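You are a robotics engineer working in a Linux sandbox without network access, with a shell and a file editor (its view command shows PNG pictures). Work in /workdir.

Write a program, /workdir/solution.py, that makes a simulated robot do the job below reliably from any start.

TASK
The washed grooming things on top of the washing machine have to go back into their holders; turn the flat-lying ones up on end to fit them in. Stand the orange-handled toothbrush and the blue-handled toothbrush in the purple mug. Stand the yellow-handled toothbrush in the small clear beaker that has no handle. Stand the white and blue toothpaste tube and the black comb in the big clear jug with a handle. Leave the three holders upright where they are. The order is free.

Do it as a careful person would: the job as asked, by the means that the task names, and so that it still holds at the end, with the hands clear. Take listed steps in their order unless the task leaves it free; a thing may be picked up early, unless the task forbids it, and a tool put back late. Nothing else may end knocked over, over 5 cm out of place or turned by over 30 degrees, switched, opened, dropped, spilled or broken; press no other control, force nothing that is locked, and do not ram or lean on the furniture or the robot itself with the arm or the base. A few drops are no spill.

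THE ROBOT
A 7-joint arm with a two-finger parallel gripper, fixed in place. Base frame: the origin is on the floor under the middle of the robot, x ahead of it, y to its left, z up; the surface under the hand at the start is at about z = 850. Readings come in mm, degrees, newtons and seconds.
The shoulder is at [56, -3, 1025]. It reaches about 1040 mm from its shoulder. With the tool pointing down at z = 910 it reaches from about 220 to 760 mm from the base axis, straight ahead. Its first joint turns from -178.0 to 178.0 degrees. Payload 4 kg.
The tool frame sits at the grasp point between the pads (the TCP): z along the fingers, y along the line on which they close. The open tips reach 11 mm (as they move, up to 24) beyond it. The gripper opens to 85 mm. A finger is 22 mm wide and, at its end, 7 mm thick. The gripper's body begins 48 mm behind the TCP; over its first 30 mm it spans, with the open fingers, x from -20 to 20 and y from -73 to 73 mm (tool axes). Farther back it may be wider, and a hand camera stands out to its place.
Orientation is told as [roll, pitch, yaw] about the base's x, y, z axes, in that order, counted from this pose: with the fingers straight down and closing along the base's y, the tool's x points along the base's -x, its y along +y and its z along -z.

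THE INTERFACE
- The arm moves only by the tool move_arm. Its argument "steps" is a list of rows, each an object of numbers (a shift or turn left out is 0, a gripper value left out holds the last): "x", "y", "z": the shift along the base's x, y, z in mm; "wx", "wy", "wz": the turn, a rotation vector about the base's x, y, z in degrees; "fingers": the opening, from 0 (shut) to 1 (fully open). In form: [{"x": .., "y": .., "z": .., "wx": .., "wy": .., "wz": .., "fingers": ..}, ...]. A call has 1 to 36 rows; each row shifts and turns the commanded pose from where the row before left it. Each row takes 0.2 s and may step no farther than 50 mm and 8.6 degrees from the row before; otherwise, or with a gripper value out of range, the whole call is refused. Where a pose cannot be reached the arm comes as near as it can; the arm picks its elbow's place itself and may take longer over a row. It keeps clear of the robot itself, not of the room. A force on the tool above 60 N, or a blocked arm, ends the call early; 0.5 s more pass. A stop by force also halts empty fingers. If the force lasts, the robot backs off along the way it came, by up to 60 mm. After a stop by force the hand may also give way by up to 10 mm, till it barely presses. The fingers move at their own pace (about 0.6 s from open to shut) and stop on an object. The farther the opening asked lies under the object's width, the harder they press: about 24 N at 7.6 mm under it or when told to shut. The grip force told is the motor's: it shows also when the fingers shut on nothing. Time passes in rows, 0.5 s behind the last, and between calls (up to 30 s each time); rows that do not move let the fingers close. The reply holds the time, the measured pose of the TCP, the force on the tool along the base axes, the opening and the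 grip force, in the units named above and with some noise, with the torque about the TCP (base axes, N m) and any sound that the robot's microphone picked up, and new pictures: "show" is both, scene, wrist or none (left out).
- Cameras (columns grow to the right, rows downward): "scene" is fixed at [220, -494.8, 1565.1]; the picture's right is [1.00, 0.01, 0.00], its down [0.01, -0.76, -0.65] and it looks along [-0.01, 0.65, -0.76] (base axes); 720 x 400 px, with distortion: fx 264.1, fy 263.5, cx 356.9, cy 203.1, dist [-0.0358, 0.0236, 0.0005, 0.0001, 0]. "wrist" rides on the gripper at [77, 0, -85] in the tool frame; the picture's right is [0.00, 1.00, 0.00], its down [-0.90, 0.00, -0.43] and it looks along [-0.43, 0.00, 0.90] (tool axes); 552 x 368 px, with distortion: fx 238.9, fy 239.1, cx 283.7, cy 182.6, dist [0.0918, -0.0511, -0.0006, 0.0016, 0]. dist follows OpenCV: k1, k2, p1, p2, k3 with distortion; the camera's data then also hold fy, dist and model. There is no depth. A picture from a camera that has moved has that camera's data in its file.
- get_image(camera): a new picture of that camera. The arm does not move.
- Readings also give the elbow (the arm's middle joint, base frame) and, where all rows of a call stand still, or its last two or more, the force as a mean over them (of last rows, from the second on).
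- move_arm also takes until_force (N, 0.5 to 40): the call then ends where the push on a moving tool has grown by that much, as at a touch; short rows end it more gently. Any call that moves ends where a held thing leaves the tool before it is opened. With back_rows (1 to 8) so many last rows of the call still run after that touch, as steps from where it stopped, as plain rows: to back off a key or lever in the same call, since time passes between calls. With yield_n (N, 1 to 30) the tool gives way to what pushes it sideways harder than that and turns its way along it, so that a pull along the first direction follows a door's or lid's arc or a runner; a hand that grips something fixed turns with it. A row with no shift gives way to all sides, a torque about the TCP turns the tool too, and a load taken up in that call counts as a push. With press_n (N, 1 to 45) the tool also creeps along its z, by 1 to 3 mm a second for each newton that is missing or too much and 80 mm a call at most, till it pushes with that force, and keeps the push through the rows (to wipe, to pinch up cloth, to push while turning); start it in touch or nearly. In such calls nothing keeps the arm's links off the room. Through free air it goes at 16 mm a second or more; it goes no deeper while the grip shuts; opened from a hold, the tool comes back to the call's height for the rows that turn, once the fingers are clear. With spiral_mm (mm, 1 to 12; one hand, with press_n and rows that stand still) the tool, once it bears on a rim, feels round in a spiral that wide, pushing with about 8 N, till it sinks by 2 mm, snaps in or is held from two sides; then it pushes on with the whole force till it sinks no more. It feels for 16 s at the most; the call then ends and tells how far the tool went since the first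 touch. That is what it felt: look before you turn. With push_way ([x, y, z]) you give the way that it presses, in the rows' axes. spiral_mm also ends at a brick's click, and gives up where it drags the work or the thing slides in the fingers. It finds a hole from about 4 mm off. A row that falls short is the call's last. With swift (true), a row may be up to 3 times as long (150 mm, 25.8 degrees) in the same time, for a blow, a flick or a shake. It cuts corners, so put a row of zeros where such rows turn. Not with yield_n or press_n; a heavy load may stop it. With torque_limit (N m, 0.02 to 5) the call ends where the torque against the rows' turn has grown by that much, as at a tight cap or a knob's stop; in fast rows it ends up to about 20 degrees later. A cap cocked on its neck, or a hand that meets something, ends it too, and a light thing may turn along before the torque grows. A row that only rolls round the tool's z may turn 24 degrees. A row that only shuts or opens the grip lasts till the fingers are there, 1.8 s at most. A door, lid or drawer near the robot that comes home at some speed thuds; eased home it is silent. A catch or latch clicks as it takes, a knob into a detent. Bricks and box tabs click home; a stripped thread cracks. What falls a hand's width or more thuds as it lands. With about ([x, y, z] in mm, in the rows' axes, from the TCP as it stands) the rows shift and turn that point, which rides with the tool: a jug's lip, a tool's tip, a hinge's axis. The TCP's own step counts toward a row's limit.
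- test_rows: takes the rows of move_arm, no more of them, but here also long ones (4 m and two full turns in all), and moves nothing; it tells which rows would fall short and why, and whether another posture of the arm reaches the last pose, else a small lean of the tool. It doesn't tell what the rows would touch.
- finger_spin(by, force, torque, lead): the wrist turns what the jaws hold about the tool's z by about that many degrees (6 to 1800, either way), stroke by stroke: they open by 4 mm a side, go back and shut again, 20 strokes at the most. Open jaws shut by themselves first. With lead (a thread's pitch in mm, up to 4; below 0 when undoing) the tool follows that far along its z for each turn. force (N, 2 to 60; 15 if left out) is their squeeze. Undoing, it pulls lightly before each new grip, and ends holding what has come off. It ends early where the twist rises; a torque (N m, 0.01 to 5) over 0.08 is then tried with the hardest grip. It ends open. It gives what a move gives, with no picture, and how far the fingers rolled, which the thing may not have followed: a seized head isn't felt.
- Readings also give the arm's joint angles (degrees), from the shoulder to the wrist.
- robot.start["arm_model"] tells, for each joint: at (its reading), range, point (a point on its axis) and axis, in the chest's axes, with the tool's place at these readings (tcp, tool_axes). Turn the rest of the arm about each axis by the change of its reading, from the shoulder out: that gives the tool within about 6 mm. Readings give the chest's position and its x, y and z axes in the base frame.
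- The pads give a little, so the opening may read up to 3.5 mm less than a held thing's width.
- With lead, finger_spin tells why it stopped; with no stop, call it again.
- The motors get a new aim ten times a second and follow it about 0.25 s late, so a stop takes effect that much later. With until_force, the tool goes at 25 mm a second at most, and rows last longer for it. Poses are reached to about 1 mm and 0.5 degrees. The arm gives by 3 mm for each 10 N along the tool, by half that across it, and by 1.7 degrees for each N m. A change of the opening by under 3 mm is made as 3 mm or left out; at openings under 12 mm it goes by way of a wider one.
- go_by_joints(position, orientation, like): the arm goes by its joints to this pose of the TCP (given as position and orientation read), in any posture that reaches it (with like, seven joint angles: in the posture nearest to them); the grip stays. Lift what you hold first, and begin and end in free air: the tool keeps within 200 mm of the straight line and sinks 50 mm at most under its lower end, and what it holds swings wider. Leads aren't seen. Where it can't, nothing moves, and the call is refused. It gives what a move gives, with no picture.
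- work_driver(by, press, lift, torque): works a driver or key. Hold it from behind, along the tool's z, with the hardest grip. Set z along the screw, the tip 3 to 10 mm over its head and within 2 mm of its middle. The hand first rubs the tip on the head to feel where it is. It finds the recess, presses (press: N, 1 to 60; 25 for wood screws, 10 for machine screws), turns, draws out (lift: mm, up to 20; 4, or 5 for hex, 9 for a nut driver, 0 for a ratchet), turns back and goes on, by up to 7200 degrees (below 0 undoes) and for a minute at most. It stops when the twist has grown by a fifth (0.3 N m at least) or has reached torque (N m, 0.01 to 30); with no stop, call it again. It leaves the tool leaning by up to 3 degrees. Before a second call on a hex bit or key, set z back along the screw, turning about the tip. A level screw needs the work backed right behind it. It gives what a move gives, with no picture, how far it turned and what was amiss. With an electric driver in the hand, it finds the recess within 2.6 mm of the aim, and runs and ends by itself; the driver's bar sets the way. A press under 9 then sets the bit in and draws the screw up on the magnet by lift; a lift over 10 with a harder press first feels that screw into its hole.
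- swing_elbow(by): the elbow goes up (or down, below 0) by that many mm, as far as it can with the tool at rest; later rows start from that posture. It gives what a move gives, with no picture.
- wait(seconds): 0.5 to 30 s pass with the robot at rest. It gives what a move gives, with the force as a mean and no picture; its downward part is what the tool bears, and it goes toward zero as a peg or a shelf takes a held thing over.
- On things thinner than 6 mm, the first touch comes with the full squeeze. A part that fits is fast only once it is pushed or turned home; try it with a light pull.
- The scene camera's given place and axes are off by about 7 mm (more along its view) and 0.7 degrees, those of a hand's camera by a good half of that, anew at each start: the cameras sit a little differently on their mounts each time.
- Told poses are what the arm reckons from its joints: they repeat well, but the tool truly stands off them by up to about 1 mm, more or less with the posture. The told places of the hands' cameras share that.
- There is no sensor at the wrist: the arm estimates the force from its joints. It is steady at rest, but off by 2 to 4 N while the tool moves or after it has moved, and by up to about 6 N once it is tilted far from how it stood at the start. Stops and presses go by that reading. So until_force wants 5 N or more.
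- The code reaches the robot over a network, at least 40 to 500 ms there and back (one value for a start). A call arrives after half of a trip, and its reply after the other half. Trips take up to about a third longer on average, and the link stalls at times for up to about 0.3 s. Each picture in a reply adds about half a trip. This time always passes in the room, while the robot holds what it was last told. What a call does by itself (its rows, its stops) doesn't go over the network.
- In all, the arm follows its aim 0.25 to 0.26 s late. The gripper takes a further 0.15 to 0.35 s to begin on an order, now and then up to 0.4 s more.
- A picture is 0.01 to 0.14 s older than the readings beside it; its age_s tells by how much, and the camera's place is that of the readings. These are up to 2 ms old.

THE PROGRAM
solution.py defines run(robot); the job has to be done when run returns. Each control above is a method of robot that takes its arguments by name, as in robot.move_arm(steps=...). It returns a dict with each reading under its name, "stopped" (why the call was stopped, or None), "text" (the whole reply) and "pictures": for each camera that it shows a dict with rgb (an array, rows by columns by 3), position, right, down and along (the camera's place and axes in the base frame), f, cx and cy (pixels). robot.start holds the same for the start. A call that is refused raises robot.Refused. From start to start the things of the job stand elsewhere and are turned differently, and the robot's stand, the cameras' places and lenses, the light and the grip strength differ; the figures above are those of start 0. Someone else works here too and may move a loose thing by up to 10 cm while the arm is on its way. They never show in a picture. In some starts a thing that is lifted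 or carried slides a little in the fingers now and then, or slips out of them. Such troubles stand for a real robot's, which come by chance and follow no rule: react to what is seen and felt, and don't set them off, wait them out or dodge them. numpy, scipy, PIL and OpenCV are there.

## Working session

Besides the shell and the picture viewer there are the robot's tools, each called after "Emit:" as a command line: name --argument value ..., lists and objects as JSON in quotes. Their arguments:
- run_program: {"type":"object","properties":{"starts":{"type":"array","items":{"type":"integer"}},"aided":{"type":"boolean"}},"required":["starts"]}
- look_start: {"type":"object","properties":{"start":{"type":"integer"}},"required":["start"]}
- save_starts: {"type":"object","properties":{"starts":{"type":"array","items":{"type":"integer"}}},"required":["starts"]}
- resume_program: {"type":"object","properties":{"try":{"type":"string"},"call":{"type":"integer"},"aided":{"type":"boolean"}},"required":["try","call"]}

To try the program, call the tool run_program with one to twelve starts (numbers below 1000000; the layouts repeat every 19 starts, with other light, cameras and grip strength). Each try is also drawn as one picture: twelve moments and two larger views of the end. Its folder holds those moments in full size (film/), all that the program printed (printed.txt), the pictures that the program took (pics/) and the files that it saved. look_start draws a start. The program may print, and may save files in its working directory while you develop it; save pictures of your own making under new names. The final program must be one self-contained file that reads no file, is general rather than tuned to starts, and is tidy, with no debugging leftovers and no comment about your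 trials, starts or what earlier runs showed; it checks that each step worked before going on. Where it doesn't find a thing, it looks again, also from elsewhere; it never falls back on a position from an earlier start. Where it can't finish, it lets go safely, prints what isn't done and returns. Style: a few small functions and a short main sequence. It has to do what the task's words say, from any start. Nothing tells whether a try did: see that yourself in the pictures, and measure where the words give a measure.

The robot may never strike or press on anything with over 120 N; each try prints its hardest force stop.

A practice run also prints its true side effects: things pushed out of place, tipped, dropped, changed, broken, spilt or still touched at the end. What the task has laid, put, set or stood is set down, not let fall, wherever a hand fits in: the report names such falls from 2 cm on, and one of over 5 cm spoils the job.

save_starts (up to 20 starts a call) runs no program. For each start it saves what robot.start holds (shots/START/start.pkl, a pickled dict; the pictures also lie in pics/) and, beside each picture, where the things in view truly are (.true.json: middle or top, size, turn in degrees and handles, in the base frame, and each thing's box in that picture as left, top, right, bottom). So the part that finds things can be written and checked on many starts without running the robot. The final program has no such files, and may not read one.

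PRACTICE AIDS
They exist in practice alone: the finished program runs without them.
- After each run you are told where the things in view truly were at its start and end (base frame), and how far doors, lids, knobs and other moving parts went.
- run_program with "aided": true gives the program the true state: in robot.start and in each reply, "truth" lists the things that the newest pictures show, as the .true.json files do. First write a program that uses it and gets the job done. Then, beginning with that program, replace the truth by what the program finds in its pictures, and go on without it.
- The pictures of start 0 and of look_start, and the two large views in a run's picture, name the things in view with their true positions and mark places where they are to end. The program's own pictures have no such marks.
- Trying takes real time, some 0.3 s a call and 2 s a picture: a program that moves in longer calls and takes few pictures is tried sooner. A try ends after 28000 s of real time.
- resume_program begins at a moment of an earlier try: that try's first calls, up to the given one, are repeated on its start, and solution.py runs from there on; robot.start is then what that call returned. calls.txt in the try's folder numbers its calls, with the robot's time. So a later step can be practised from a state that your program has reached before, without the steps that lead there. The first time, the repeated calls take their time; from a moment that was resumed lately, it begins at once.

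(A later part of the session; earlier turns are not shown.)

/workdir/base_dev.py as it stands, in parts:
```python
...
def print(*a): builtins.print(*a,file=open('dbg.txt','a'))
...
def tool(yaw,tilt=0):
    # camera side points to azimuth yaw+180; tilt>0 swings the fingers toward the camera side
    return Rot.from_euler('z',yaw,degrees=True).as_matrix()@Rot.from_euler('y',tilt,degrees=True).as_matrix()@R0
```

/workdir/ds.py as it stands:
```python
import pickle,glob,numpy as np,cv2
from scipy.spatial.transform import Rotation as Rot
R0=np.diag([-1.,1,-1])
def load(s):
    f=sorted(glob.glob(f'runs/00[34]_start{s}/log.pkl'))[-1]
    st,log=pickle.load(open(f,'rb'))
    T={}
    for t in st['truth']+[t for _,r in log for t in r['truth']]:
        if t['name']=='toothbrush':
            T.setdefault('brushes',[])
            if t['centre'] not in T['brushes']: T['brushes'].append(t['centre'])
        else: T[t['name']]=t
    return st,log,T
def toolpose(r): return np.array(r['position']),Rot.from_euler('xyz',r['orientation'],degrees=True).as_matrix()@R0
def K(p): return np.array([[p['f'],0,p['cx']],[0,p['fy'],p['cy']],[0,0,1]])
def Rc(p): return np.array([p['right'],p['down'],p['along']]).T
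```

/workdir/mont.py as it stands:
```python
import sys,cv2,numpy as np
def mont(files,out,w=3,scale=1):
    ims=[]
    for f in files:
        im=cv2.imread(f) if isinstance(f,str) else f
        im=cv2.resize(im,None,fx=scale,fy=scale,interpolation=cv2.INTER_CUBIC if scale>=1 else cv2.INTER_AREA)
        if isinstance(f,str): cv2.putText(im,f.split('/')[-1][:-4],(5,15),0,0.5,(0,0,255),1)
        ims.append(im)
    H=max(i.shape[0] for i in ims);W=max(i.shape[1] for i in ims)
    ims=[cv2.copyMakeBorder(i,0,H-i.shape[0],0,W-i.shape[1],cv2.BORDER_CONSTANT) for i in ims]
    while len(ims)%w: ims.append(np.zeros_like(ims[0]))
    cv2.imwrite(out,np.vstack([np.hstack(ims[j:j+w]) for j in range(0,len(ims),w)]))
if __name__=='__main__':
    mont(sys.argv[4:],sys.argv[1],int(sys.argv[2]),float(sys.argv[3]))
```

View /workdir/v/m.png

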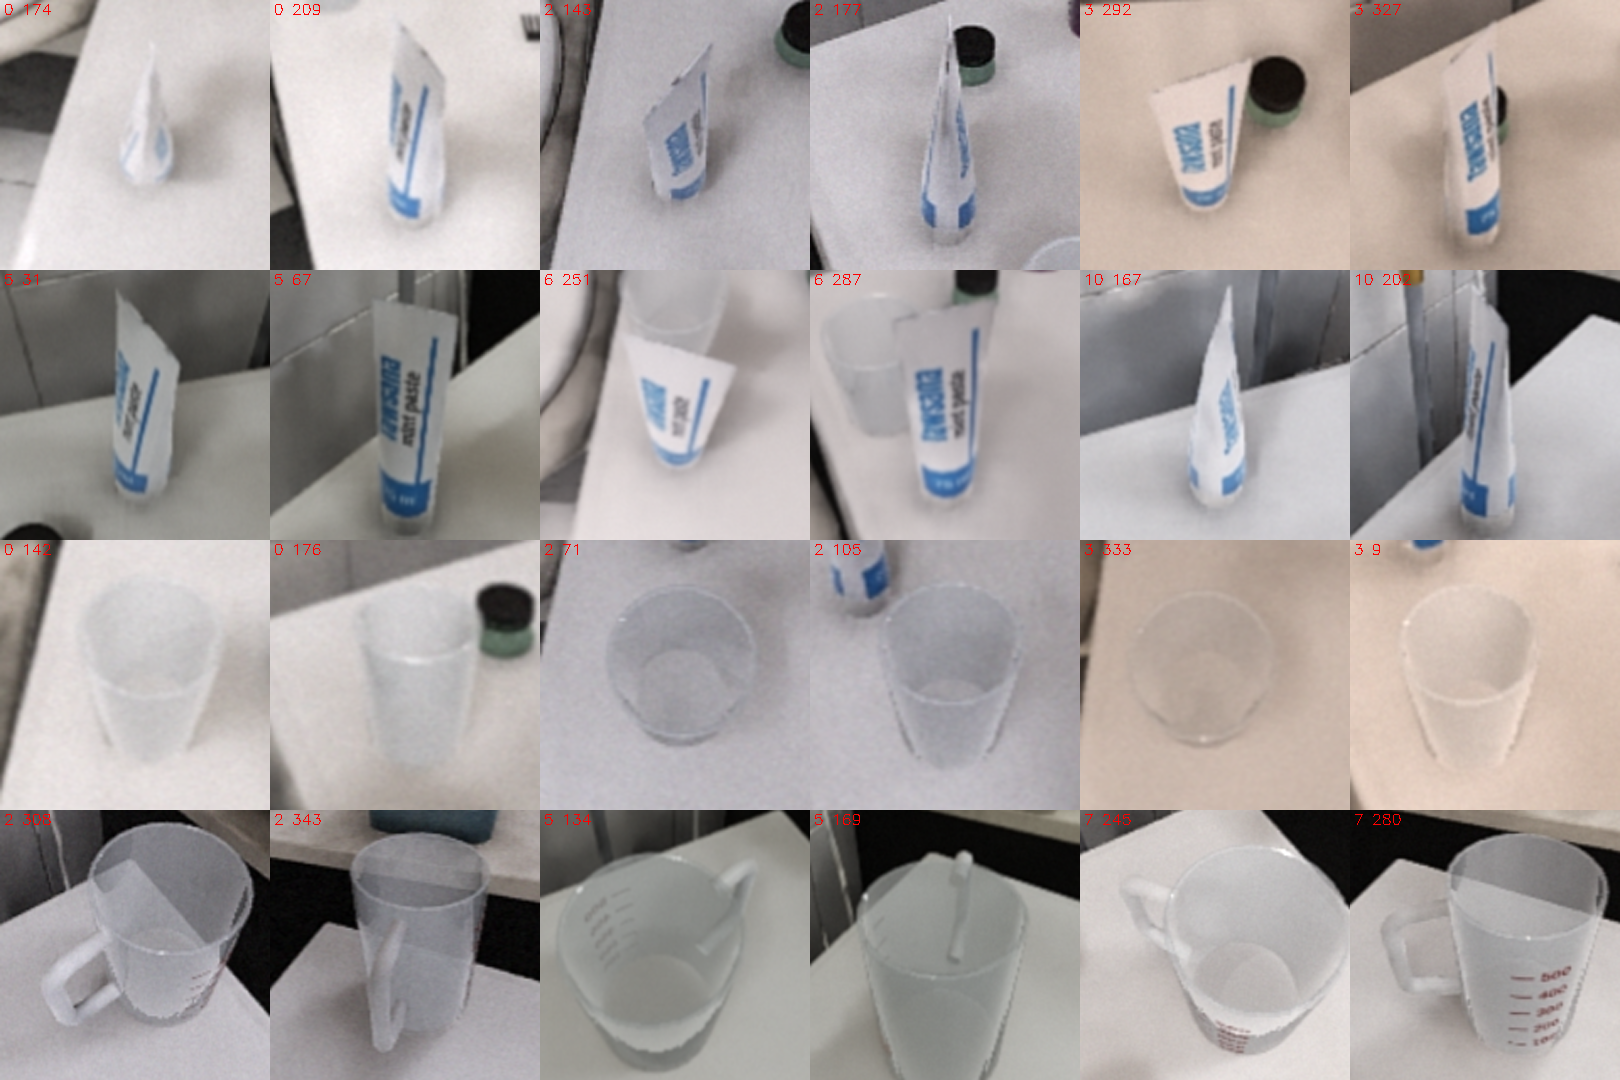

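```bash
cd /workdir; cat > per.py <<'E'
import cv2
import numpy as np
from scipy.ndimage import distance_transform_edt, map_coordinates
from scipy.optimize import least_squares
from scipy.spatial.transform import Rotation

TOP = 850.0
FINGERS_DOWN = np.diag([-1.0, 1.0, -1.0])

def tool_pose(reply):
    turn = Rotation.from_euler("xyz", reply["orientation"], degrees=True).as_matrix()
    return np.array(reply["position"], float), turn @ FINGERS_DOWN

class View:
    def __init__(self, reply, mount=np.zeros(4)):
        pic = self.pic = reply["pictures"]["wrist"]
        self.tcp, self.tool = tool_pose(reply)
        self.width = reply["width"]
        self.set_mount(mount)
        rgb = pic["rgb"].astype(np.float32) + 1
        grey = rgb.mean(2)
        plain = (np.ptp(rgb, axis=2) < 0.3 * grey) & (grey > np.percentile(grey, 70))
        self.rgb = cv2.GaussianBlur(rgb / np.median(rgb[plain], axis=0), (0, 0), 0.7)
        self.grey = self.rgb.mean(2)

    def set_mount(self, mount):
        axes = np.array([self.pic[k] for k in ("right", "down", "along")]).T
        self.eye = self.pic["position"] + axes @ mount[:3]
        self.axes = axes @ Rotation.from_euler("z", mount[3], degrees=True).as_matrix()

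    def project(self, points):
        x, y, z = np.moveaxis((points - self.eye) @ self.axes, -1, 0)
        z = np.maximum(z, 1.0)
        x, y = np.clip(x / z, -1.4, 1.4), np.clip(y / z, -1.0, 1.0)
        k1, k2, p1, p2 = self.pic["dist"][:4]
        r2 = x * x + y * y
        gain = 1 + k1 * r2 + k2 * r2 * r2
        u = x * gain + 2 * p1 * x * y + p2 * (r2 + 2 * x * x)
        v = y * gain + 2 * p2 * x * y + p1 * (r2 + 2 * y * y)
        return np.stack([u * self.pic["f"] + self.pic["cx"], v * self.pic["fy"] + self.pic["cy"]], -1)

def sample(layer, uv):
    return map_coordinates(layer, [uv[..., 1], uv[..., 0]], order=1)

def calibrate(views):
    view = views[0]
    grey = cv2.resize(np.max([v.grey for v in views], 0), None, fx=3, fy=3, interpolation=cv2.INTER_CUBIC)
    dark = grey < 0.55 * np.percentile(grey[len(grey) // 2:], 70)
    gap = distance_transform_edt(~dark) - distance_transform_edt(dark)
    y = view.width / 2
    edges = [([7, y + 1.5, 11], [7, y + 5, 11]), ([0, y, 11], [-8, y, 11]), ([-12, y, 0], [-12, y, -22])]
    outline = np.vstack([np.linspace(a, b, 6) * [1, side, 1] for a, b in edges for side in (1, -1)])
    def misfit(mount):
        view.set_mount(mount)
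        return sample(gap, view.project(view.tcp + outline @ view.tool.T) * 3 + 1) / 3
    return least_squares(misfit, np.zeros(4), loss="soft_l1", f_scale=0.5).x
E
cat >> ds.py <<'E'
def views(s,mod=None):
    import per
    per=mod or per
    st,log,T=load(s)
    V=[per.View(r) for _,r in log]
    m=per.calibrate(V[:4])
    for v,(t,_) in zip(V,log): v.set_mount(m); v.tag=t
    return V,T,m
def axis(T,n):
    c=np.array(T[n]['centre'][:2]); y=np.radians(T[n]['yaw'])
    return c+(21.5 if 'jug' in n else 0)*np.array([np.cos(y),np.sin(y)])
np.set_printoptions(suppress=True,precision=2,linewidth=160)
E
cat > learn.py <<'E'
from ds import *
from per import *
from mont import mont
D=[views(s) for s in range(19)]
print(np.array([d[2] for d in D]).T)
ims=[]
# side profile: mean picture on the vertical plane through the axis, facing the camera
for n in ('purple tooth mug','rinsing beaker','measuring jug'):
    acc=[];ring=[]
    for V,T,m in D:
        for v in V:
            if v.tag!=n: continue
            c=axis(T,n); a=np.linspace(0,2*np.pi,90,endpoint=False)
            r,z=np.meshgrid(np.arange(10,60,.5),np.arange(990,840,-.5))
            P=np.stack([c[0]+r[...,None]*np.cos(a),c[1]+r[...,None]*np.sin(a),z[...,None]+0*a],-1)
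            g=v.grey; rid=cv2.GaussianBlur(g,(0,0),.7)-cv2.GaussianBlur(g,(0,0),2)
            e=np.hypot(cv2.Sobel(g,-1,1,0),cv2.Sobel(g,-1,0,1))/8
            uv=v.project(P)
            acc.append(np.clip(sample(rid,uv),-.02,.02).mean(-1)); ring.append(np.minimum(sample(e,uv),.03).mean(-1))
    for A in (acc,ring):
        A=np.mean(A,0); i=np.unravel_index(A.argmax(),A.shape); j=np.unravel_index(A.argmin(),A.shape); print(n,r[i],z[i],A[i],'min',r[j],z[j])
        ims.append(cv2.applyColorMap(((A-A.min())/np.ptp(A)*255).astype(np.uint8),cv2.COLORMAP_JET))
n='mint paste tube'
acc=[];W=[]
for V,T,m in D:
    for v in V:
        if v.tag!=n: continue
        c=axis(T,n); y=np.radians(T[n]['yaw']); ex=np.array([np.cos(y),np.sin(y),0]);ey=np.array([-ex[1],ex[0],0])
        side=np.sign((v.eye[:2]-c)@ey[:2]); ex*=side;ey*=side
        d=v.eye[:2]-c
        if abs(d@ey[:2])/np.linalg.norm(d)<.8: continue
        x,z=np.meshgrid(np.arange(-35,35,.5),np.arange(170,-5,-.5))
        t=np.clip((z-20)/138,0,1); hw=17.5+6.5*t; ht=17.5*(1-t)+.5
        P=np.r_[c,850]+x[...,None]*ex+(ht*np.sqrt(np.clip(1-(x/hw)**2,0,1)))[...,None]*ey+z[...,None]*[0,0,1]
        uv=v.project(P); acc.append(np.stack([sample(v.rgb[...,k],uv) for k in (2,1,0)],-1))
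A=np.clip(np.mean(acc,0)*220,0,255).astype(np.uint8); print(len(acc))
A[::20,:4]=0;A[:4,10::20]=0
ims.append(A)
n='measuring jug';acc=[]
for V,T,m in D:
    for v in V:
        if v.tag!=n: continue
        c=axis(T,n); y=np.radians(T[n]['yaw']); ex=-np.array([np.cos(y),np.sin(y),0])
        x,z=np.meshgrid(np.arange(30,100,.5),np.arange(140,-5,-.5))
        P=np.r_[c,850]+x[...,None]*ex+z[...,None]*[0,0,1]
        g=v.grey; rid=cv2.GaussianBlur(g,(0,0),1.5)-cv2.GaussianBlur(g,(0,0),6)
        acc.append(np.clip(sample(rid,v.project(P)),-.05,.05))
A=np.mean(acc,0);A=cv2.applyColorMap(((A-A.min())/np.ptp(A)*255).astype(np.uint8),cv2.COLORMAP_JET);A[::20,:4]=0;A[:4,::20]=0;ims.append(A)
mont(ims,'v/m.png',8,1.5)
E
python3 learn.py
```

```text
[[ 4.23 -2.99  1.8  -6.3  -2.92  3.41 -0.79  2.54 -0.35  0.42  1.02  3.64  0.32 -1.93  1.52 -3.62 -5.39 -2.84  3.06]
 [-1.41 -1.89  2.48  5.21  4.3   0.95  0.22 -0.32  4.47  0.06  2.28  3.73 -3.79  3.41 -1.08  1.95  1.69 -4.82  1.32]
 [-0.1  -0.91 -3.69 -8.24  4.62  4.71  4.55  6.77 -5.66 -2.66  7.39  1.12  6.17  1.16  4.84 -1.17  0.45 -2.73  3.82]
 [ 0.41  0.37  0.15 -0.08  0.96 -0.41  0.06  0.45 -0.1   0.33  0.1   0.23  0.02  0.24  0.37 -0.16 -0.16 -0.03  0.26]]
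purple tooth mug 40.0 939.5 0.013870689 min 35.5 937.5
purple tooth mug 37.5 939.0 0.029220527 min 10.0 937.0
rinsing beaker 32.5 936.0 0.004859253 min 27.0 858.5
rinsing beaker 27.0 852.5 0.016793068 min 15.0 942.0
measuring jug 46.5 975.0 0.010556248 min 51.0 976.5
measuring jug 46.5 978.0 0.02326139 min 11.5 886.5
11
```

View /workdir/v/m.png

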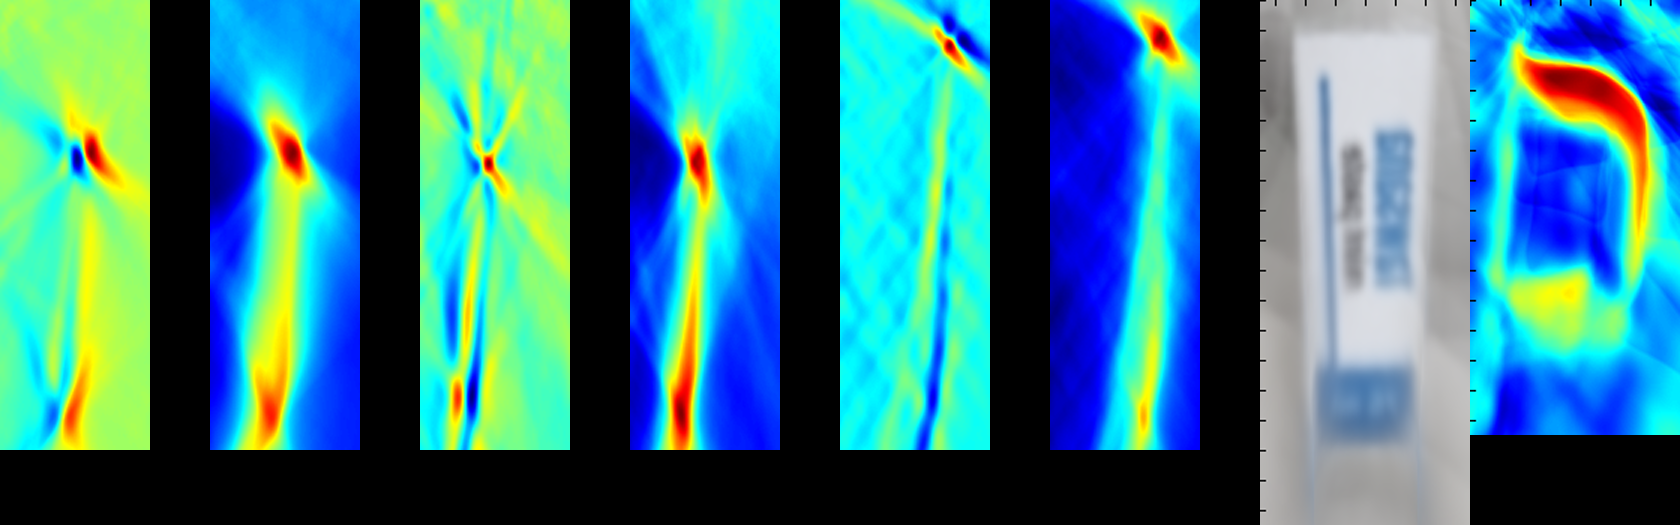

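```bash
cd /workdir; cat > learn2.py <<'E'
from ds import *
from per import *
from mont import mont
D=[views(s) for s in range(19)]
ims=[]
u,w=np.meshgrid(np.arange(-100,100,.25),np.arange(-25,25,.25))
for k in range(4):
    acc=[];cols=[]
    for s,(V,T,m) in enumerate(D):
        if k<3:
            b=sorted(T['brushes'],key=lambda c:c[1])
            if s==0: b=[b[1],b[0],b[2]]
            c=np.array(b[k],float); y=np.radians(-90 if s==0 else -45)
        else: c=np.array(T['comb']['centre'],float)+[0,0,2]; y=np.radians(T['comb']['yaw'])
        ex=np.array([np.cos(y),np.sin(y),0]);ey=np.array([-ex[1],ex[0],0])
        P=c+u[...,None]*ex+w[...,None]*ey
        for v in V:
            uv=v.project(P)
            if uv[...,0].min()<0 or uv[...,0].max()>550 or uv[...,1].min()<0 or uv[...,1].max()>215 or np.linalg.norm(v.eye-c)>480: continue
            acc.append(np.stack([sample(v.rgb[...,j],uv) for j in (2,1,0)],-1))
            cols.append(acc[-1][85:115,100:300].reshape(-1,3)); i=np.argsort(cols[-1].min(1))[:600]; cols[-1]=cols[-1][i].mean(0)[::-1]
    A=np.clip(np.mean(acc,0)*220,0,255).astype(np.uint8);A[::40,:6]=0;A[:6,::40]=0;ims.append(A)
    print(k,len(acc),np.percentile(cols,[0,50,100],axis=0).ravel(), np.mean(acc,0)[80:120,670:750].reshape(-1,3).min(0)[::-1])
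mont(ims,'v/m.png',2,1)
for n,z,r in (('purple tooth mug',45,33),('mint paste tube',35,16)):
    cols=[]
    for V,T,m in D:
        for v in V:
            if v.tag==n:
                c=axis(T,n);d=v.eye[:2]-c;d/=np.linalg.norm(d)
                uv=v.project(np.r_[c+d*r,850+z][None]); cols.append([sample(v.rgb[...,j],uv)[0] for j in range(3)])
    cols=np.array(cols); print(n,cols[np.argsort(cols[:,0])][::4].T)
E
python3 learn2.py
```

```text
0 9 [0.92 0.43 0.23 1.02 0.53 0.28 1.02 0.59 0.4 ] [0.3  0.41 0.49]
1 30 [0.17 0.37 0.59 0.29 0.56 0.81 0.46 0.69 0.95] [0.39 0.51 0.6 ]
2 49 [0.82 0.74 0.24 0.95 0.88 0.33 1.05 1.01 0.5 ] [0.27 0.38 0.47]
3 53 [0.08 0.07 0.08 0.3  0.3  0.3  0.57 0.57 0.56] [0.35 0.34 0.35]
purple tooth mug [[0.27 0.31 0.32 0.38 0.4  0.45 0.48 0.59 0.7  0.84]
 [0.18 0.2  0.22 0.29 0.35 0.38 0.43 0.56 0.67 0.8 ]
 [0.27 0.29 0.31 0.35 0.42 0.45 0.48 0.6  0.7  0.82]]
mint paste tube [[0.21 0.29 0.37 0.39 0.44 0.52 0.61 0.83 0.96 1.01]
 [0.48 0.5  0.6  0.59 0.61 0.6  0.72 0.86 0.97 1.02]
 [0.77 0.7  0.86 0.84 0.8  0.71 0.86 0.91 1.01 1.03]]
```

View /workdir/v/m.png

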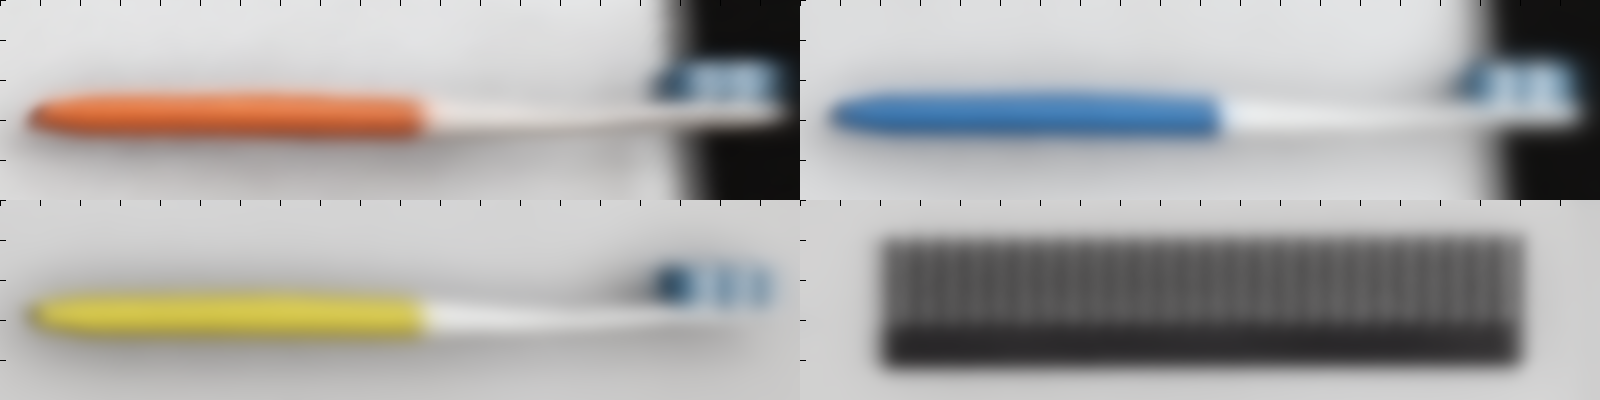

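```bash
cd /workdir; cat > per.py <<'E'
import itertools
from dataclasses import dataclass, field

import cv2
import numpy as np
from scipy.ndimage import distance_transform_edt, map_coordinates
from scipy.optimize import least_squares
from scipy.spatial.transform import Rotation

TOP = 850.0
UP = np.array([0.0, 0.0, 1.0])
FINGERS_DOWN = np.diag([-1.0, 1.0, -1.0])


# ---------------------------------------------------------------- geometry

def turn(axes, degrees):
    return Rotation.from_euler(axes, degrees, degrees=True).as_matrix()


def toward(degrees):
    a = np.radians(degrees)
    return np.stack([np.cos(a), np.sin(a), 0 * a], -1)


def bearing(vector):
    return np.degrees(np.arctan2(vector[1], vector[0]))


def grid(*axes):
    return np.stack(np.meshgrid(*axes, indexing="ij"), -1).reshape(-1, len(axes)).astype(float)


def frame(rotation=np.eye(3), origin=(0.0, 0.0, 0.0)):
    """A 4 x 4 pose, or a stack of them."""
    origin = np.asarray(origin, float)
    pose = np.zeros(np.broadcast_shapes(rotation.shape[:-2], origin.shape[:-1]) + (4, 4))
    pose[..., :3, :3], pose[..., :3, 3], pose[..., 3, 3] = rotation, origin, 1
    return pose


def placed(pose, points):
    return points @ np.swapaxes(pose[..., :3, :3], -1, -2) + pose[..., None, :3, 3]


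def tool_pose(reply):
    return frame(turn("xyz", reply["orientation"]) @ FINGERS_DOWN, reply["position"])


# ---------------------------------------------------------------- pictures

def ramp(value, low, high):
    return np.clip((value - low) / (high - low), 0, 1).astype(np.float32)


def colour_layers(rgb):
    """How well each pixel fits each colour, from 0 to 1, after balancing on the white top."""
    rgb = rgb.astype(np.float32) + 1
    grey = rgb.mean(2)
    plain = (np.ptp(rgb, axis=2) < 0.3 * grey) & (grey > np.percentile(grey, 70))
    rgb = cv2.GaussianBlur(rgb / np.median(rgb[plain], axis=0), (0, 0), 0.8)
    grey = rgb.mean(2)
    r, g, b = np.moveaxis(rgb / (rgb.max(2, keepdims=True) + 0.1), 2, 0)
    return {"grey": grey,
            "light": ramp(grey, 0.65, 1.15),
            "orange": ramp(np.minimum(r - g, 0.7 * (r - b)), 0.08, 0.45),
            "yellow": ramp(g - b - np.abs(r - g), 0.05, 0.55),
            "blue": ramp(b - r, 0.05, 0.55),
            "purple": ramp(np.minimum(r, b) - g, 0.03, 0.2),
            "black": ramp(rgb.max(2), 0.8, 0.3)}


class View:
    """A picture of the hand camera, with its place and its colour layers."""

    def __init__(self, reply, mount=np.zeros(4)):
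        self.camera = reply["pictures"]["wrist"]
        self.tool, self.width = tool_pose(reply), reply["width"]
        self.layers = colour_layers(self.camera["rgb"])
        self.set_mount(mount)

    def set_mount(self, mount):
        """Shift (mm) and roll (degrees) the camera from its told place."""
        axes = np.array([self.camera[k] for k in ("right", "down", "along")]).T
        self.eye = self.camera["position"] + axes @ mount[:3]
        self.axes = axes @ turn("z", mount[3])
        tips = [[11, side * self.width / 2, tip_reach(self.width)] for side in (-1, 1)]
        self.tips = self.project(placed(self.tool, np.array(tips)))

    def project(self, points):
        x, y, z = np.moveaxis(((points - self.eye) @ self.axes).astype(np.float32), -1, 0)
        z = np.maximum(z, 1)
        x, y = np.clip(x / z, -1.4, 1.4), np.clip(y / z, -1, 1)
        k1, k2, p1, p2 = map(float, self.camera["dist"][:4])
        r2 = x * x + y * y
        gain = 1 + k1 * r2 + k2 * r2 * r2
        u = x * gain + 2 * p1 * x * y + p2 * (r2 + 2 * x * x)
        v = y * gain + 2 * p2 * x * y + p1 * (r2 + 2 * y * y)
        return np.stack([u * self.camera["f"] + self.camera["cx"], v * self.camera["fy"] + self.camera["cy"]], -1)

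    def shows(self, pixels):
        """Which pixels lie in the picture and are not covered by the fingers."""
        u, v = np.moveaxis(pixels, -1, 0)
        rows, columns = self.layers["grey"].shape
        (left, row), (right, _) = self.tips
        beside_fingers = (v < row) | ((u > left + 8) & (u < right - 8) & (v < row + 100))
        return beside_fingers & (u > 2) & (u < columns - 3) & (v > 2) & (v < rows - 3)

    def read(self, layer, pixels):
        return map_coordinates(self.layers[layer], [pixels[..., 1], pixels[..., 0]], order=1)


def tip_reach(width):
    """How far the fingertips stand beyond the TCP at an opening."""
    return np.interp(width, [0, 30, 45, 65, 85], [24, 23.7, 22, 18, 11])


def calibrate(views):
    """The camera's offset on its mount, from the outline of the open fingertips."""
    view, y = views[0], views[0].width / 2
    grey = np.max([v.layers["grey"] for v in views], 0)
    grey = cv2.resize(grey, None, fx=3, fy=3, interpolation=cv2.INTER_CUBIC)
    dark = grey < 0.53 * np.percentile(grey[len(grey) // 2:], 70)
    gap = (distance_transform_edt(~dark) - distance_transform_edt(dark)) / 3
    edges = [([7, y + 1.5, 11], [7, y + 5, 11]), ([0, y, 11], [-8, y, 11]), ([-12, y, 0], [-12, y, -22])]
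    outline = np.vstack([np.linspace(a, b, 6) * [1, side, 1] for a, b in edges for side in (1, -1)])

    def misfit(mount):
        view.set_mount(mount)
        return map_coordinates(gap, view.project(placed(view.tool, outline)).T[::-1] * 3 + 1, order=1)

    return least_squares(lambda x: misfit(x - 50), np.full(4, 50.0), diff_step=0.003, loss="soft_l1", f_scale=0.5).x - 50


# ---------------------------------------------------------------- what things look like

@dataclass
class Mark:
    """Points of a thing that should (weight > 0) or should not show a colour."""
    layer: str
    weight: float
    points: np.ndarray
    normals: np.ndarray = None


def brush_marks(colour):
    handle, neck = np.linspace(12, 88, 8), np.linspace(106, 140, 5)
    return [Mark(colour, 0.7, grid([0], [-2, 2], handle)), Mark(colour, -0.7, grid([0], [-9, 9], handle)),
            Mark(colour, 0.3, grid([0], [0], [3, 6, 93, 96])), Mark(colour, -0.3, grid([0], [0], [-5, -2, 100, 103])),
            Mark("light", 0.3, grid([0], [0], neck)), Mark("light", -0.3, grid([0], [-8, 8], neck)),
            Mark("blue", 0.5, grid([0], [-8, 0, 8], [162, 171, 180]))]


def comb_marks():
    along, across = np.linspace(8, 152, 14), [-12, -4, 4, 12]
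    return [Mark("black", 0.3, grid([0], [-6, 6], along)), Mark("black", -0.3, grid([0], [-24, 24], along)),
            Mark("black", 0.4, grid([0], [-14, 14], along)), Mark("black", -0.4, grid([0], [-18, 18], along)),
            Mark("black", 0.3, grid([0], across, [2, 5, 155, 158])),
            Mark("black", -0.3, grid([0], across, [-5, -2, 162, 165]))]


def tube_marks():
    def on_faces(layer, weight, *patches):
        y, z = np.vstack([grid(*patch) for patch in patches]).T
        depth, breadth = np.interp(z, [20, 158], [17.5, 1]), np.interp(z, [20, 158], [17.5, 24])
        x = depth * np.sqrt(np.clip(1 - (y / breadth) ** 2, 0, 1))
        points, normals = np.c_[x, y, z], np.c_[x / depth ** 2, y / breadth ** 2, 0.1 * x / depth ** 2]
        normals /= np.linalg.norm(normals, axis=1, keepdims=True)
        return Mark(layer, weight, np.r_[points, points * [-1, -1, 1]], np.r_[normals, normals * [-1, -1, 1]])

    name, stripe = np.linspace(78, 123, 6), np.linspace(56, 141, 7)
    return [on_faces("blue", 0.6, ([-13, -7, 0, 7, 13], [26, 43])),
            on_faces("blue", 0.7, ([6.5, 13], name), ([-13.5], stripe)),
            on_faces("blue", -0.6, ([-6, 0, 7, 13], [17, 54]), ([-17.4, 17.4], [28, 42])),
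            on_faces("blue", -0.7, ([-18.5, -8, 0, 19.5], name), ([2, 10, 18], [66, 135, 150]))]


@dataclass
class Thing:
    """A grooming thing. Its frame has the origin at its foot, z along it and y across its broad side."""
    name: str
    holder: str
    marks: list
    length: float
    width: float
    thickness: float
    pose: np.ndarray = None


@dataclass
class Holder:
    name: str
    base: float
    rim: float
    height: float
    purple: bool = False
    pose: np.ndarray = None


def pooled(readings):
    """The mean of (values, seen) pairs over the views; it falls where less than one whole view is seen."""
    total = sum((values * seen).sum(-1) for values, seen in readings)
    count = sum(seen.sum(-1) for _, seen in readings)
    return total / (count + 0.25 * readings[0][1].shape[-1])


def likeness(marks, poses, views):
    """For each pose, how well the views show these marks there."""
    score = 0
    for mark in marks:
        points, readings = placed(poses, mark.points), []
        for view in views:
            pixels = view.project(points)
            seen = view.shows(pixels)
            if mark.normals is not None:
                rays = (view.eye - points) @ poses[..., :3, :3]
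                seen = seen * 2 * ramp((rays * mark.normals).sum(-1) / np.linalg.norm(rays, axis=-1), 0.05, 0.4)
            readings.append((view.read(mark.layer, pixels), seen))
        score = score + mark.weight * pooled(readings)
    return score


def line_reading(view, points, tangents, bright):
    """Along a curve in space: how clearly the view shows a bright line, or else an edge, on it."""
    pixels = view.project(points)
    along = view.project(points + tangents) - pixels
    along *= 2.2 / (np.linalg.norm(along, axis=-1, keepdims=True) + 1e-6)
    across = along[..., ::-1] * [1, -1]
    left, right = view.read("grey", pixels + across), view.read("grey", pixels - across)
    if bright:
        value = (view.read("grey", pixels) - (left + right) / 2) / (0.012 + 0.3 * np.abs(left - right))
    else:
        lengthwise = np.abs(view.read("grey", pixels + along) - view.read("grey", pixels - along))
        value = (np.abs(left - right) - lengthwise) / (0.04 + 0.7 * np.abs(left - right))
    return np.tanh(value), view.shows(pixels)


def holder_likeness(holder, places, views):
    """For each place on the top, how well the views show the holder's rim, sides, foot and colour there."""
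    rims, outlines, tints = [], [], []
    around, share = np.arange(0, 360, 10.0), np.linspace(0.1, 0.9, 7)[:, None]
    for view in views:
        rim = places[:, None] + holder.rim * toward(around) + holder.height * UP
        rims.append(line_reading(view, rim, toward(around + 90), bright=not holder.purple))
        facing = bearing((view.eye - places).T)[:, None]
        distance = np.linalg.norm((view.eye - places)[:, :2], axis=1)[:, None]
        radius_at_eye = holder.base + (holder.rim - holder.base) * (view.eye[2] - TOP) / holder.height
        spread = np.degrees(np.arccos(np.clip(radius_at_eye / distance, 0, 1)))
        arc = facing + spread * np.linspace(-0.9, 0.9, 7)
        points, tangents = [places[:, None] + holder.base * toward(arc)], [toward(arc + 90)]
        for side in (toward(facing + spread), toward(facing - spread)):
            wall = side * (holder.rim - holder.base) + holder.height * UP
            points.append(places[:, None] + holder.base * side + wall * share)
            tangents.append(wall / 50 + 0 * share)
        value, seen = line_reading(view, np.hstack(points), np.hstack(tangents), bright=False)
        outlines.append((value, seen * (spread > 30)))
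        inside = view.project(places[:, None] + holder.base * 0.8 * toward(around[::4]) + holder.height * 0.6 * UP)
        tints.append((view.read("purple", inside), view.shows(inside)))
    return 0.7 * pooled(rims) + 0.5 * pooled(outlines) + (0.6 if holder.purple else -1) * pooled(tints)


def best_fit(score, seeds, steps):
    """The parameters with the best score: the best seeds, each refined in ever smaller steps."""
    values = np.concatenate([score(part) for part in np.array_split(seeds, len(seeds) // 3000 + 1)])
    best = seeds[np.argsort(-values)[:12]]
    moves = grid(*[[0, -step, step] for step in steps])
    for scale in 0.7 ** np.arange(8):
        tries = best[:, None] + moves * scale
        values = score(tries.reshape(-1, len(steps))).reshape(len(best), -1)
        best = tries[np.arange(len(best)), values.argmax(1)]
    return best[values.max(1).argmax()], values.max()


def region(near, radius, step):
    """Places on the top around a point, as far as the arm could work there."""
    offsets = np.arange(-radius, radius + step / 2, step)
    places = grid(offsets + near[0], offsets + near[1], [TOP])
    reach = np.hypot(places[:, 0], places[:, 1])
    return places[(reach > 250) & (reach < 950) & (np.hypot(*(places[:, :2] - near[:2]).T) <= radius)]


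def on_top(xy):
    return np.c_[xy[:, :2], np.full(len(xy), TOP)]


def locate_holder(holder, views, near, radius):
    places = region(near, radius, 4)
    xy, score = best_fit(lambda p: holder_likeness(holder, on_top(p), views), places[:, :2], [2.5, 2.5])
    return frame(origin=[*xy, TOP]), score


def resting(thing, upright, params):
    """Poses of a thing on the top, by the place and the yaw of its first mark."""
    pose = frame(turn("z", params[:, 2:]), on_top(params))
    if upright:
        return pose
    tube = thing.thickness > 20
    middle = thing.marks[0].points[:, 2].mean()
    return pose @ frame(turn("y", -97 if tube else -90), [0, 0, thing.thickness / 2 - 2 * tube]) @ frame(origin=[0, 0, -middle])


def locate_thing(thing, views, near, radius, upright=False):
    def poses(params):
        return resting(thing, upright, params)

    places = region(near, radius, max(4, thing.width / 5)) * [1, 1, 0]
    first = thing.marks[0]
    centre = [Mark(first.layer, 1, first.points.mean(0)[None])]
    places = places[np.argsort(-likeness(centre, poses(places), views))[:1500 if thing.thickness < 6 else 150]]
    seeds = np.vstack([places + [0, 0, yaw] for yaw in range(0, 360, 15)])
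    params, score = best_fit(lambda p: likeness(thing.marks, poses(p), views), seeds, [4, 4, 5])
    return poses(params[None])[0], score
E
cat > ev.py <<'E'
from ds import *
from per import *
import time,sys
H={'purple tooth mug':Holder('mug',30,37,88,True),'rinsing beaker':Holder('beaker',26.5,32.5,85),'measuring jug':Holder('jug',40,46.5,125)}
TH=[Thing('orange','mug',brush_marks('orange'),184,10,12),Thing('blue','mug',brush_marks('blue'),184,10,12),Thing('yellow','mug',brush_marks('yellow'),184,10,12),Thing('comb','jug',comb_marks(),160,32,5),Thing('tube','jug',tube_marks(),158,48,35)]
wrap=lambda a,p=360:(a+p/2)%p-p/2
for s in range(int(sys.argv[1]),int(sys.argv[2])):
    V,T,m=views(s); t0=time.time(); near=toward(8 if s==0 else 42)*620
    out=f'{s:2d} '
    for n,h in H.items():
        P,sc=locate_holder(h,V[:4],near,430); e=P[:2,3]-axis(T,n)
        out+=f'|{h.name[0]} {np.hypot(*e):3.1f} {sc:.2f} '
        for v in V:
            if v.tag==n:
                P,sc=locate_holder(h,[v],axis(T,n)+[7,-9],110); out+=f'({np.hypot(*(P[:2,3]-axis(T,n))):.1f} {sc:.2f})'
    out+=f' t{time.time()-t0:.0f}\n   ';t0=time.time()
    b=sorted(T['brushes'],key=lambda c:c[1])
    if s==0: b=[b[1],b[0],b[2]]
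    for k,th in enumerate(TH):
        P,sc=locate_thing(th,V[:4],near,430,k==4)
        if k<3: y=-90 if s==0 else -45; e=placed(P,np.array([[0,0,92]]))[0,:2]-b[k][:2]-4*toward(y+90)[:2]; a=wrap(bearing(P[:3,2])-y)
        elif k==3: e=placed(P,np.array([[0,0,80]]))[0,:2]-axis(T,'comb'); a=wrap(bearing(P[:3,2])-T['comb']['yaw'],180)
        else: n='mint paste tube';e=P[:2,3]-axis(T,n); a=wrap(bearing(P[:3,1])-T[n]['yaw'],180)
        out+=f'|{th.name[0]} {np.hypot(*e):3.1f} {a:4.1f} {sc:.2f} '
    for v in V:
        if v.tag==n:
            P,sc=locate_thing(th,[v],axis(T,n)+[7,-9],110,True); out+=f"({np.hypot(*(P[:2,3]-axis(T,n))):.1f} {wrap(bearing(P[:3,1])-T[n]['yaw'],180):.0f} {sc:.2f})"
    print(out,f't{time.time()-t0:.0f}',flush=True)
E
export OMP_NUM_THREADS=1 OPENBLAS_NUM_THREADS=1; python3 ev.py 0 10 > a.txt & python3 ev.py 10 19 > b.txt; wait; cat a.txt b.txt
```

```text
 0 |m 5.1 1.24 (2.4 1.12)(2.5 1.11)|b 7.4 0.43 (0.6 0.35)(3.9 0.44)|j 4.1 0.60 (2.0 0.46)(2.0 0.61) t7
   |o 3.5  0.0 0.80 |b 3.8  0.0 0.83 |y 2.0  0.0 0.75 |c 4.4 -0.6 0.52 |t 14.1 -18.5 0.24 (21.6 -44 0.03)(2.5 10 0.26) t3
 1 |m 5.5 1.10 (1.6 0.99)(2.4 1.02)|b 1.9 0.37 (2.3 0.43)(1.7 0.53)|j 3.4 0.54 (1.0 0.52)(1.8 0.60) t7
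   |o 1.8  0.0 0.94 |b 1.2  0.4 0.90 |y 1.2  0.4 0.84 |c 0.6 -0.5 0.70 |t 5.3 -18.4 0.49 (0.8 34 0.40)(0.6 -2 0.46) t4
 2 |m 3.0 1.22 (1.6 1.14)(0.4 1.14)|b 0.9 0.33 (3.3 0.42)(0.5 0.48)|j 3.9 0.62 (2.0 0.54)(2.1 0.62) t8
   |o 1.8  0.0 0.97 |b 1.3  0.0 0.98 |y 0.8  0.0 0.85 |c 2.3 -0.3 0.75 |t 13.5 -28.5 0.37 (3.1 60 0.15)(0.2 1 0.21) t4
 3 |m 2.6 1.24 (1.3 1.12)(2.8 1.04)|b 2.2 0.46 (1.3 0.44)(1.6 0.52)|j 2.1 0.53 (0.2 0.57)(0.6 0.61) t10
   |o 4.0  0.0 0.89 |b 3.3  0.4 0.91 |y 3.3  0.6 0.78 |c 3.5  0.0 0.65 |t 2.0 -0.4 0.37 (13.4 -39 0.26)(14.6 -13 0.36) t5
 4 |m 4.1 1.14 (0.7 1.09)(2.2 1.14)|b 228.2 0.29 (4.7 0.33)(2.8 0.34)|j 5.8 0.48 (3.2 0.40)(4.0 0.37) t10
   |o 2.3  0.0 0.83 |b 2.2  0.0 0.84 |y 1.8  0.6 0.75 |c 1.5 -0.9 0.63 |t 16.9 -5.3 0.35 (11.4 -46 0.24)(38.2 12 0.20) t5
 5 |m 3.2 1.20 (1.3 0.76)(1.1 1.09)|b 5.5 0.35 (3.7 0.40)(2.3 0.42)|j 2.9 0.45 (1.5 0.42)(1.8 0.51) t10
   |o 2.7  0.0 0.94 |b 1.8  0.8 0.96 |y 1.5  0.5 0.78 |c 1.5 -0.5 0.65 |t 1.9 -0.3 0.37 (3.9 4 0.32)(2.7 17 0.44) t5
 6 |m 8.4 1.14 (3.6 1.08)(2.3 1.03)|b 533.2 0.38 (1.6 0.50)(3.2 0.58)|j 5.5 0.55 (2.9 0.65)(3.1 0.55) t11
   |o 2.1  0.0 0.80 |b 3.6 -0.4 0.83 |y 3.1 -0.4 0.73 |c 4.0 -0.7 0.64 |t 7.4  8.5 0.34 (15.1 -25 0.18)(11.8 61 0.26) t5
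 7 |m 24.9 0.40 (26.3 0.60)(51.3 0.57)|b 380.9 0.27 (117.3 0.33)(81.5 0.25)|j 543.0 0.33 (43.0 0.25)(39.6 0.23) t10
   |o 62.0  7.7 0.40 |b 16.5  8.3 0.25 |y 29.3  7.9 0.31 |c 269.3 16.9 0.29 |t 320.0 38.7 0.12 (127.7 -38 0.05)(23.7 -21 0.18) t4
 8 |m 1.4 1.25 (0.3 1.17)(1.5 1.11)|b 1.5 0.37 (1.9 0.44)(2.2 0.45)|j 526.5 0.48 (0.9 0.45)(3.3 0.47) t9
   |o 2.1  0.0 0.82 |b 2.0 -0.4 0.87 |y 1.0  0.0 0.75 |c 0.5 -0.2 0.58 |t 3.9 -2.4 0.35 (4.2 -9 0.19)(1.7 -2 0.30) t5
 9 |m 4.2 1.13 (0.7 0.96)(3.7 1.04)|b 408.6 0.32 (3.7 0.34)(2.2 0.40)|j 4.3 0.44 (1.0 0.42)(1.7 0.44) t12
   |o 2.7  0.3 0.97 |b 2.2  0.0 0.97 |y 2.5  0.2 0.82 |c 1.9 -0.4 0.72 |t 14.3 -29.2 0.32 (4.3 54 0.10)(1.1 -2 0.20) t6
10 |m 1.2 1.32 (1.6 1.20)(0.2 1.11)|b 1.0 0.34 (5.0 0.30)(2.6 0.31)|j 607.9 0.43 (3.9 0.29)(2.0 0.42) t8
   |o 1.2  0.0 0.85 |b 1.4  0.0 0.96 |y 0.8  0.6 0.78 |c 1.2 -0.2 0.71 |t 10.0 -38.3 0.36 (7.6 -16 0.16)(1.6 14 0.35) t3
11 |m 1.9 1.33 (2.1 1.17)(0.8 1.09)|b 0.5 0.52 (0.6 0.54)(1.7 0.47)|j 4.0 0.41 (2.9 0.47)(4.2 0.49) t8
   |o 2.1  0.0 0.90 |b 1.7  0.4 0.87 |y 2.7  0.6 0.77 |c 1.3 -0.8 0.54 |t 13.5 -25.2 0.36 (23.9 -1 0.12)(2.0 1 0.30) t5
12 |m 24.9 0.74 (30.6 0.89)(25.7 0.84)|b 196.2 0.37 (93.3 0.28)(34.7 0.25)|j 538.4 0.27 (21.6 0.27)(100.9 0.22) t9
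   |o 49.7  1.7 0.45 |b 55.6  0.5 0.42 |y 31.1  1.3 0.62 |c 245.7 61.9 0.38 |t 77.9 -7.1 0.18 (33.4 -16 0.34)(38.4 56 0.42) t5
13 |m 1.9 1.25 (1.8 1.10)(1.3 1.07)|b 3.3 0.47 (1.4 0.47)(2.4 0.55)|j 1.7 0.49 (1.6 0.47)(1.9 0.55) t10
   |o 2.1  0.3 0.95 |b 1.1  0.0 0.93 |y 2.4  0.6 0.86 |c 1.8 -0.3 0.67 |t 3.5  0.8 0.45 (2.6 29 0.41)(2.0 -2 0.50) t4
14 |m 525.5 0.27 (56.1 0.52)(54.5 0.46)|b 251.6 0.32 (25.0 0.29)(103.0 0.28)|j 384.3 0.25 (114.9 0.22)(85.9 0.32) t10
   |o 234.9 161.1 0.29 |b 114.1 37.4 0.22 |y 203.1 -19.5 0.35 |c 380.1 42.2 0.36 |t 608.2  6.7 0.21 (51.2 56 0.17)(78.8 -40 0.12) t5
15 |m 2.5 1.23 (3.0 1.18)(1.4 1.13)|b 3.4 0.29 (7.0 0.36)(5.1 0.31)|j 619.3 0.41 (1.0 0.39)(1.3 0.48) t11
   |o 6.7  0.0 0.70 |b 5.6 -0.4 0.65 |y 5.9 -0.9 0.62 |c 3.2 -0.9 0.48 |t 13.9 -9.3 0.38 (14.5 -48 0.23)(3.5 1 0.23) t5
16 |m 3.8 1.17 (3.4 0.99)(3.5 1.03)|b 5.4 0.35 (84.9 0.32)(3.0 0.40)|j 2.3 0.48 (0.8 0.49)(0.8 0.58) t10
   |o 3.5  0.0 0.93 |b 2.6  0.0 1.00 |y 3.4  0.3 0.84 |c 2.2 -0.5 0.72 |t 438.2 67.7 0.29 (12.8 7 0.04)(2.5 -2 0.34) t5
17 |m 4.3 1.24 (1.7 1.13)(3.4 1.11)|b 0.6 0.53 (1.4 0.49)(1.6 0.53)|j 3.8 0.45 (1.6 0.55)(1.6 0.51) t11
   |o 2.7 -1.5 0.76 |b 2.8 -0.9 0.74 |y 0.1  0.0 0.76 |c 1.0 -0.0 0.62 |t 440.2 79.1 0.29 (12.4 -34 0.09)(3.6 6 0.38) t5
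18 |m 7.5 1.08 (1.7 1.03)(5.1 1.06)|b 4.4 0.41 (1.7 0.45)(4.8 0.47)|j 5.9 0.39 (1.4 0.55)(3.2 0.62) t11
   |o 1.6 -0.7 0.85 |b 2.0  0.0 0.90 |y 1.6  0.0 0.81 |c 0.8  0.2 0.73 |t 1.7  0.2 0.46 (13.2 -39 0.27)(13.8 -13 0.39) t5
```

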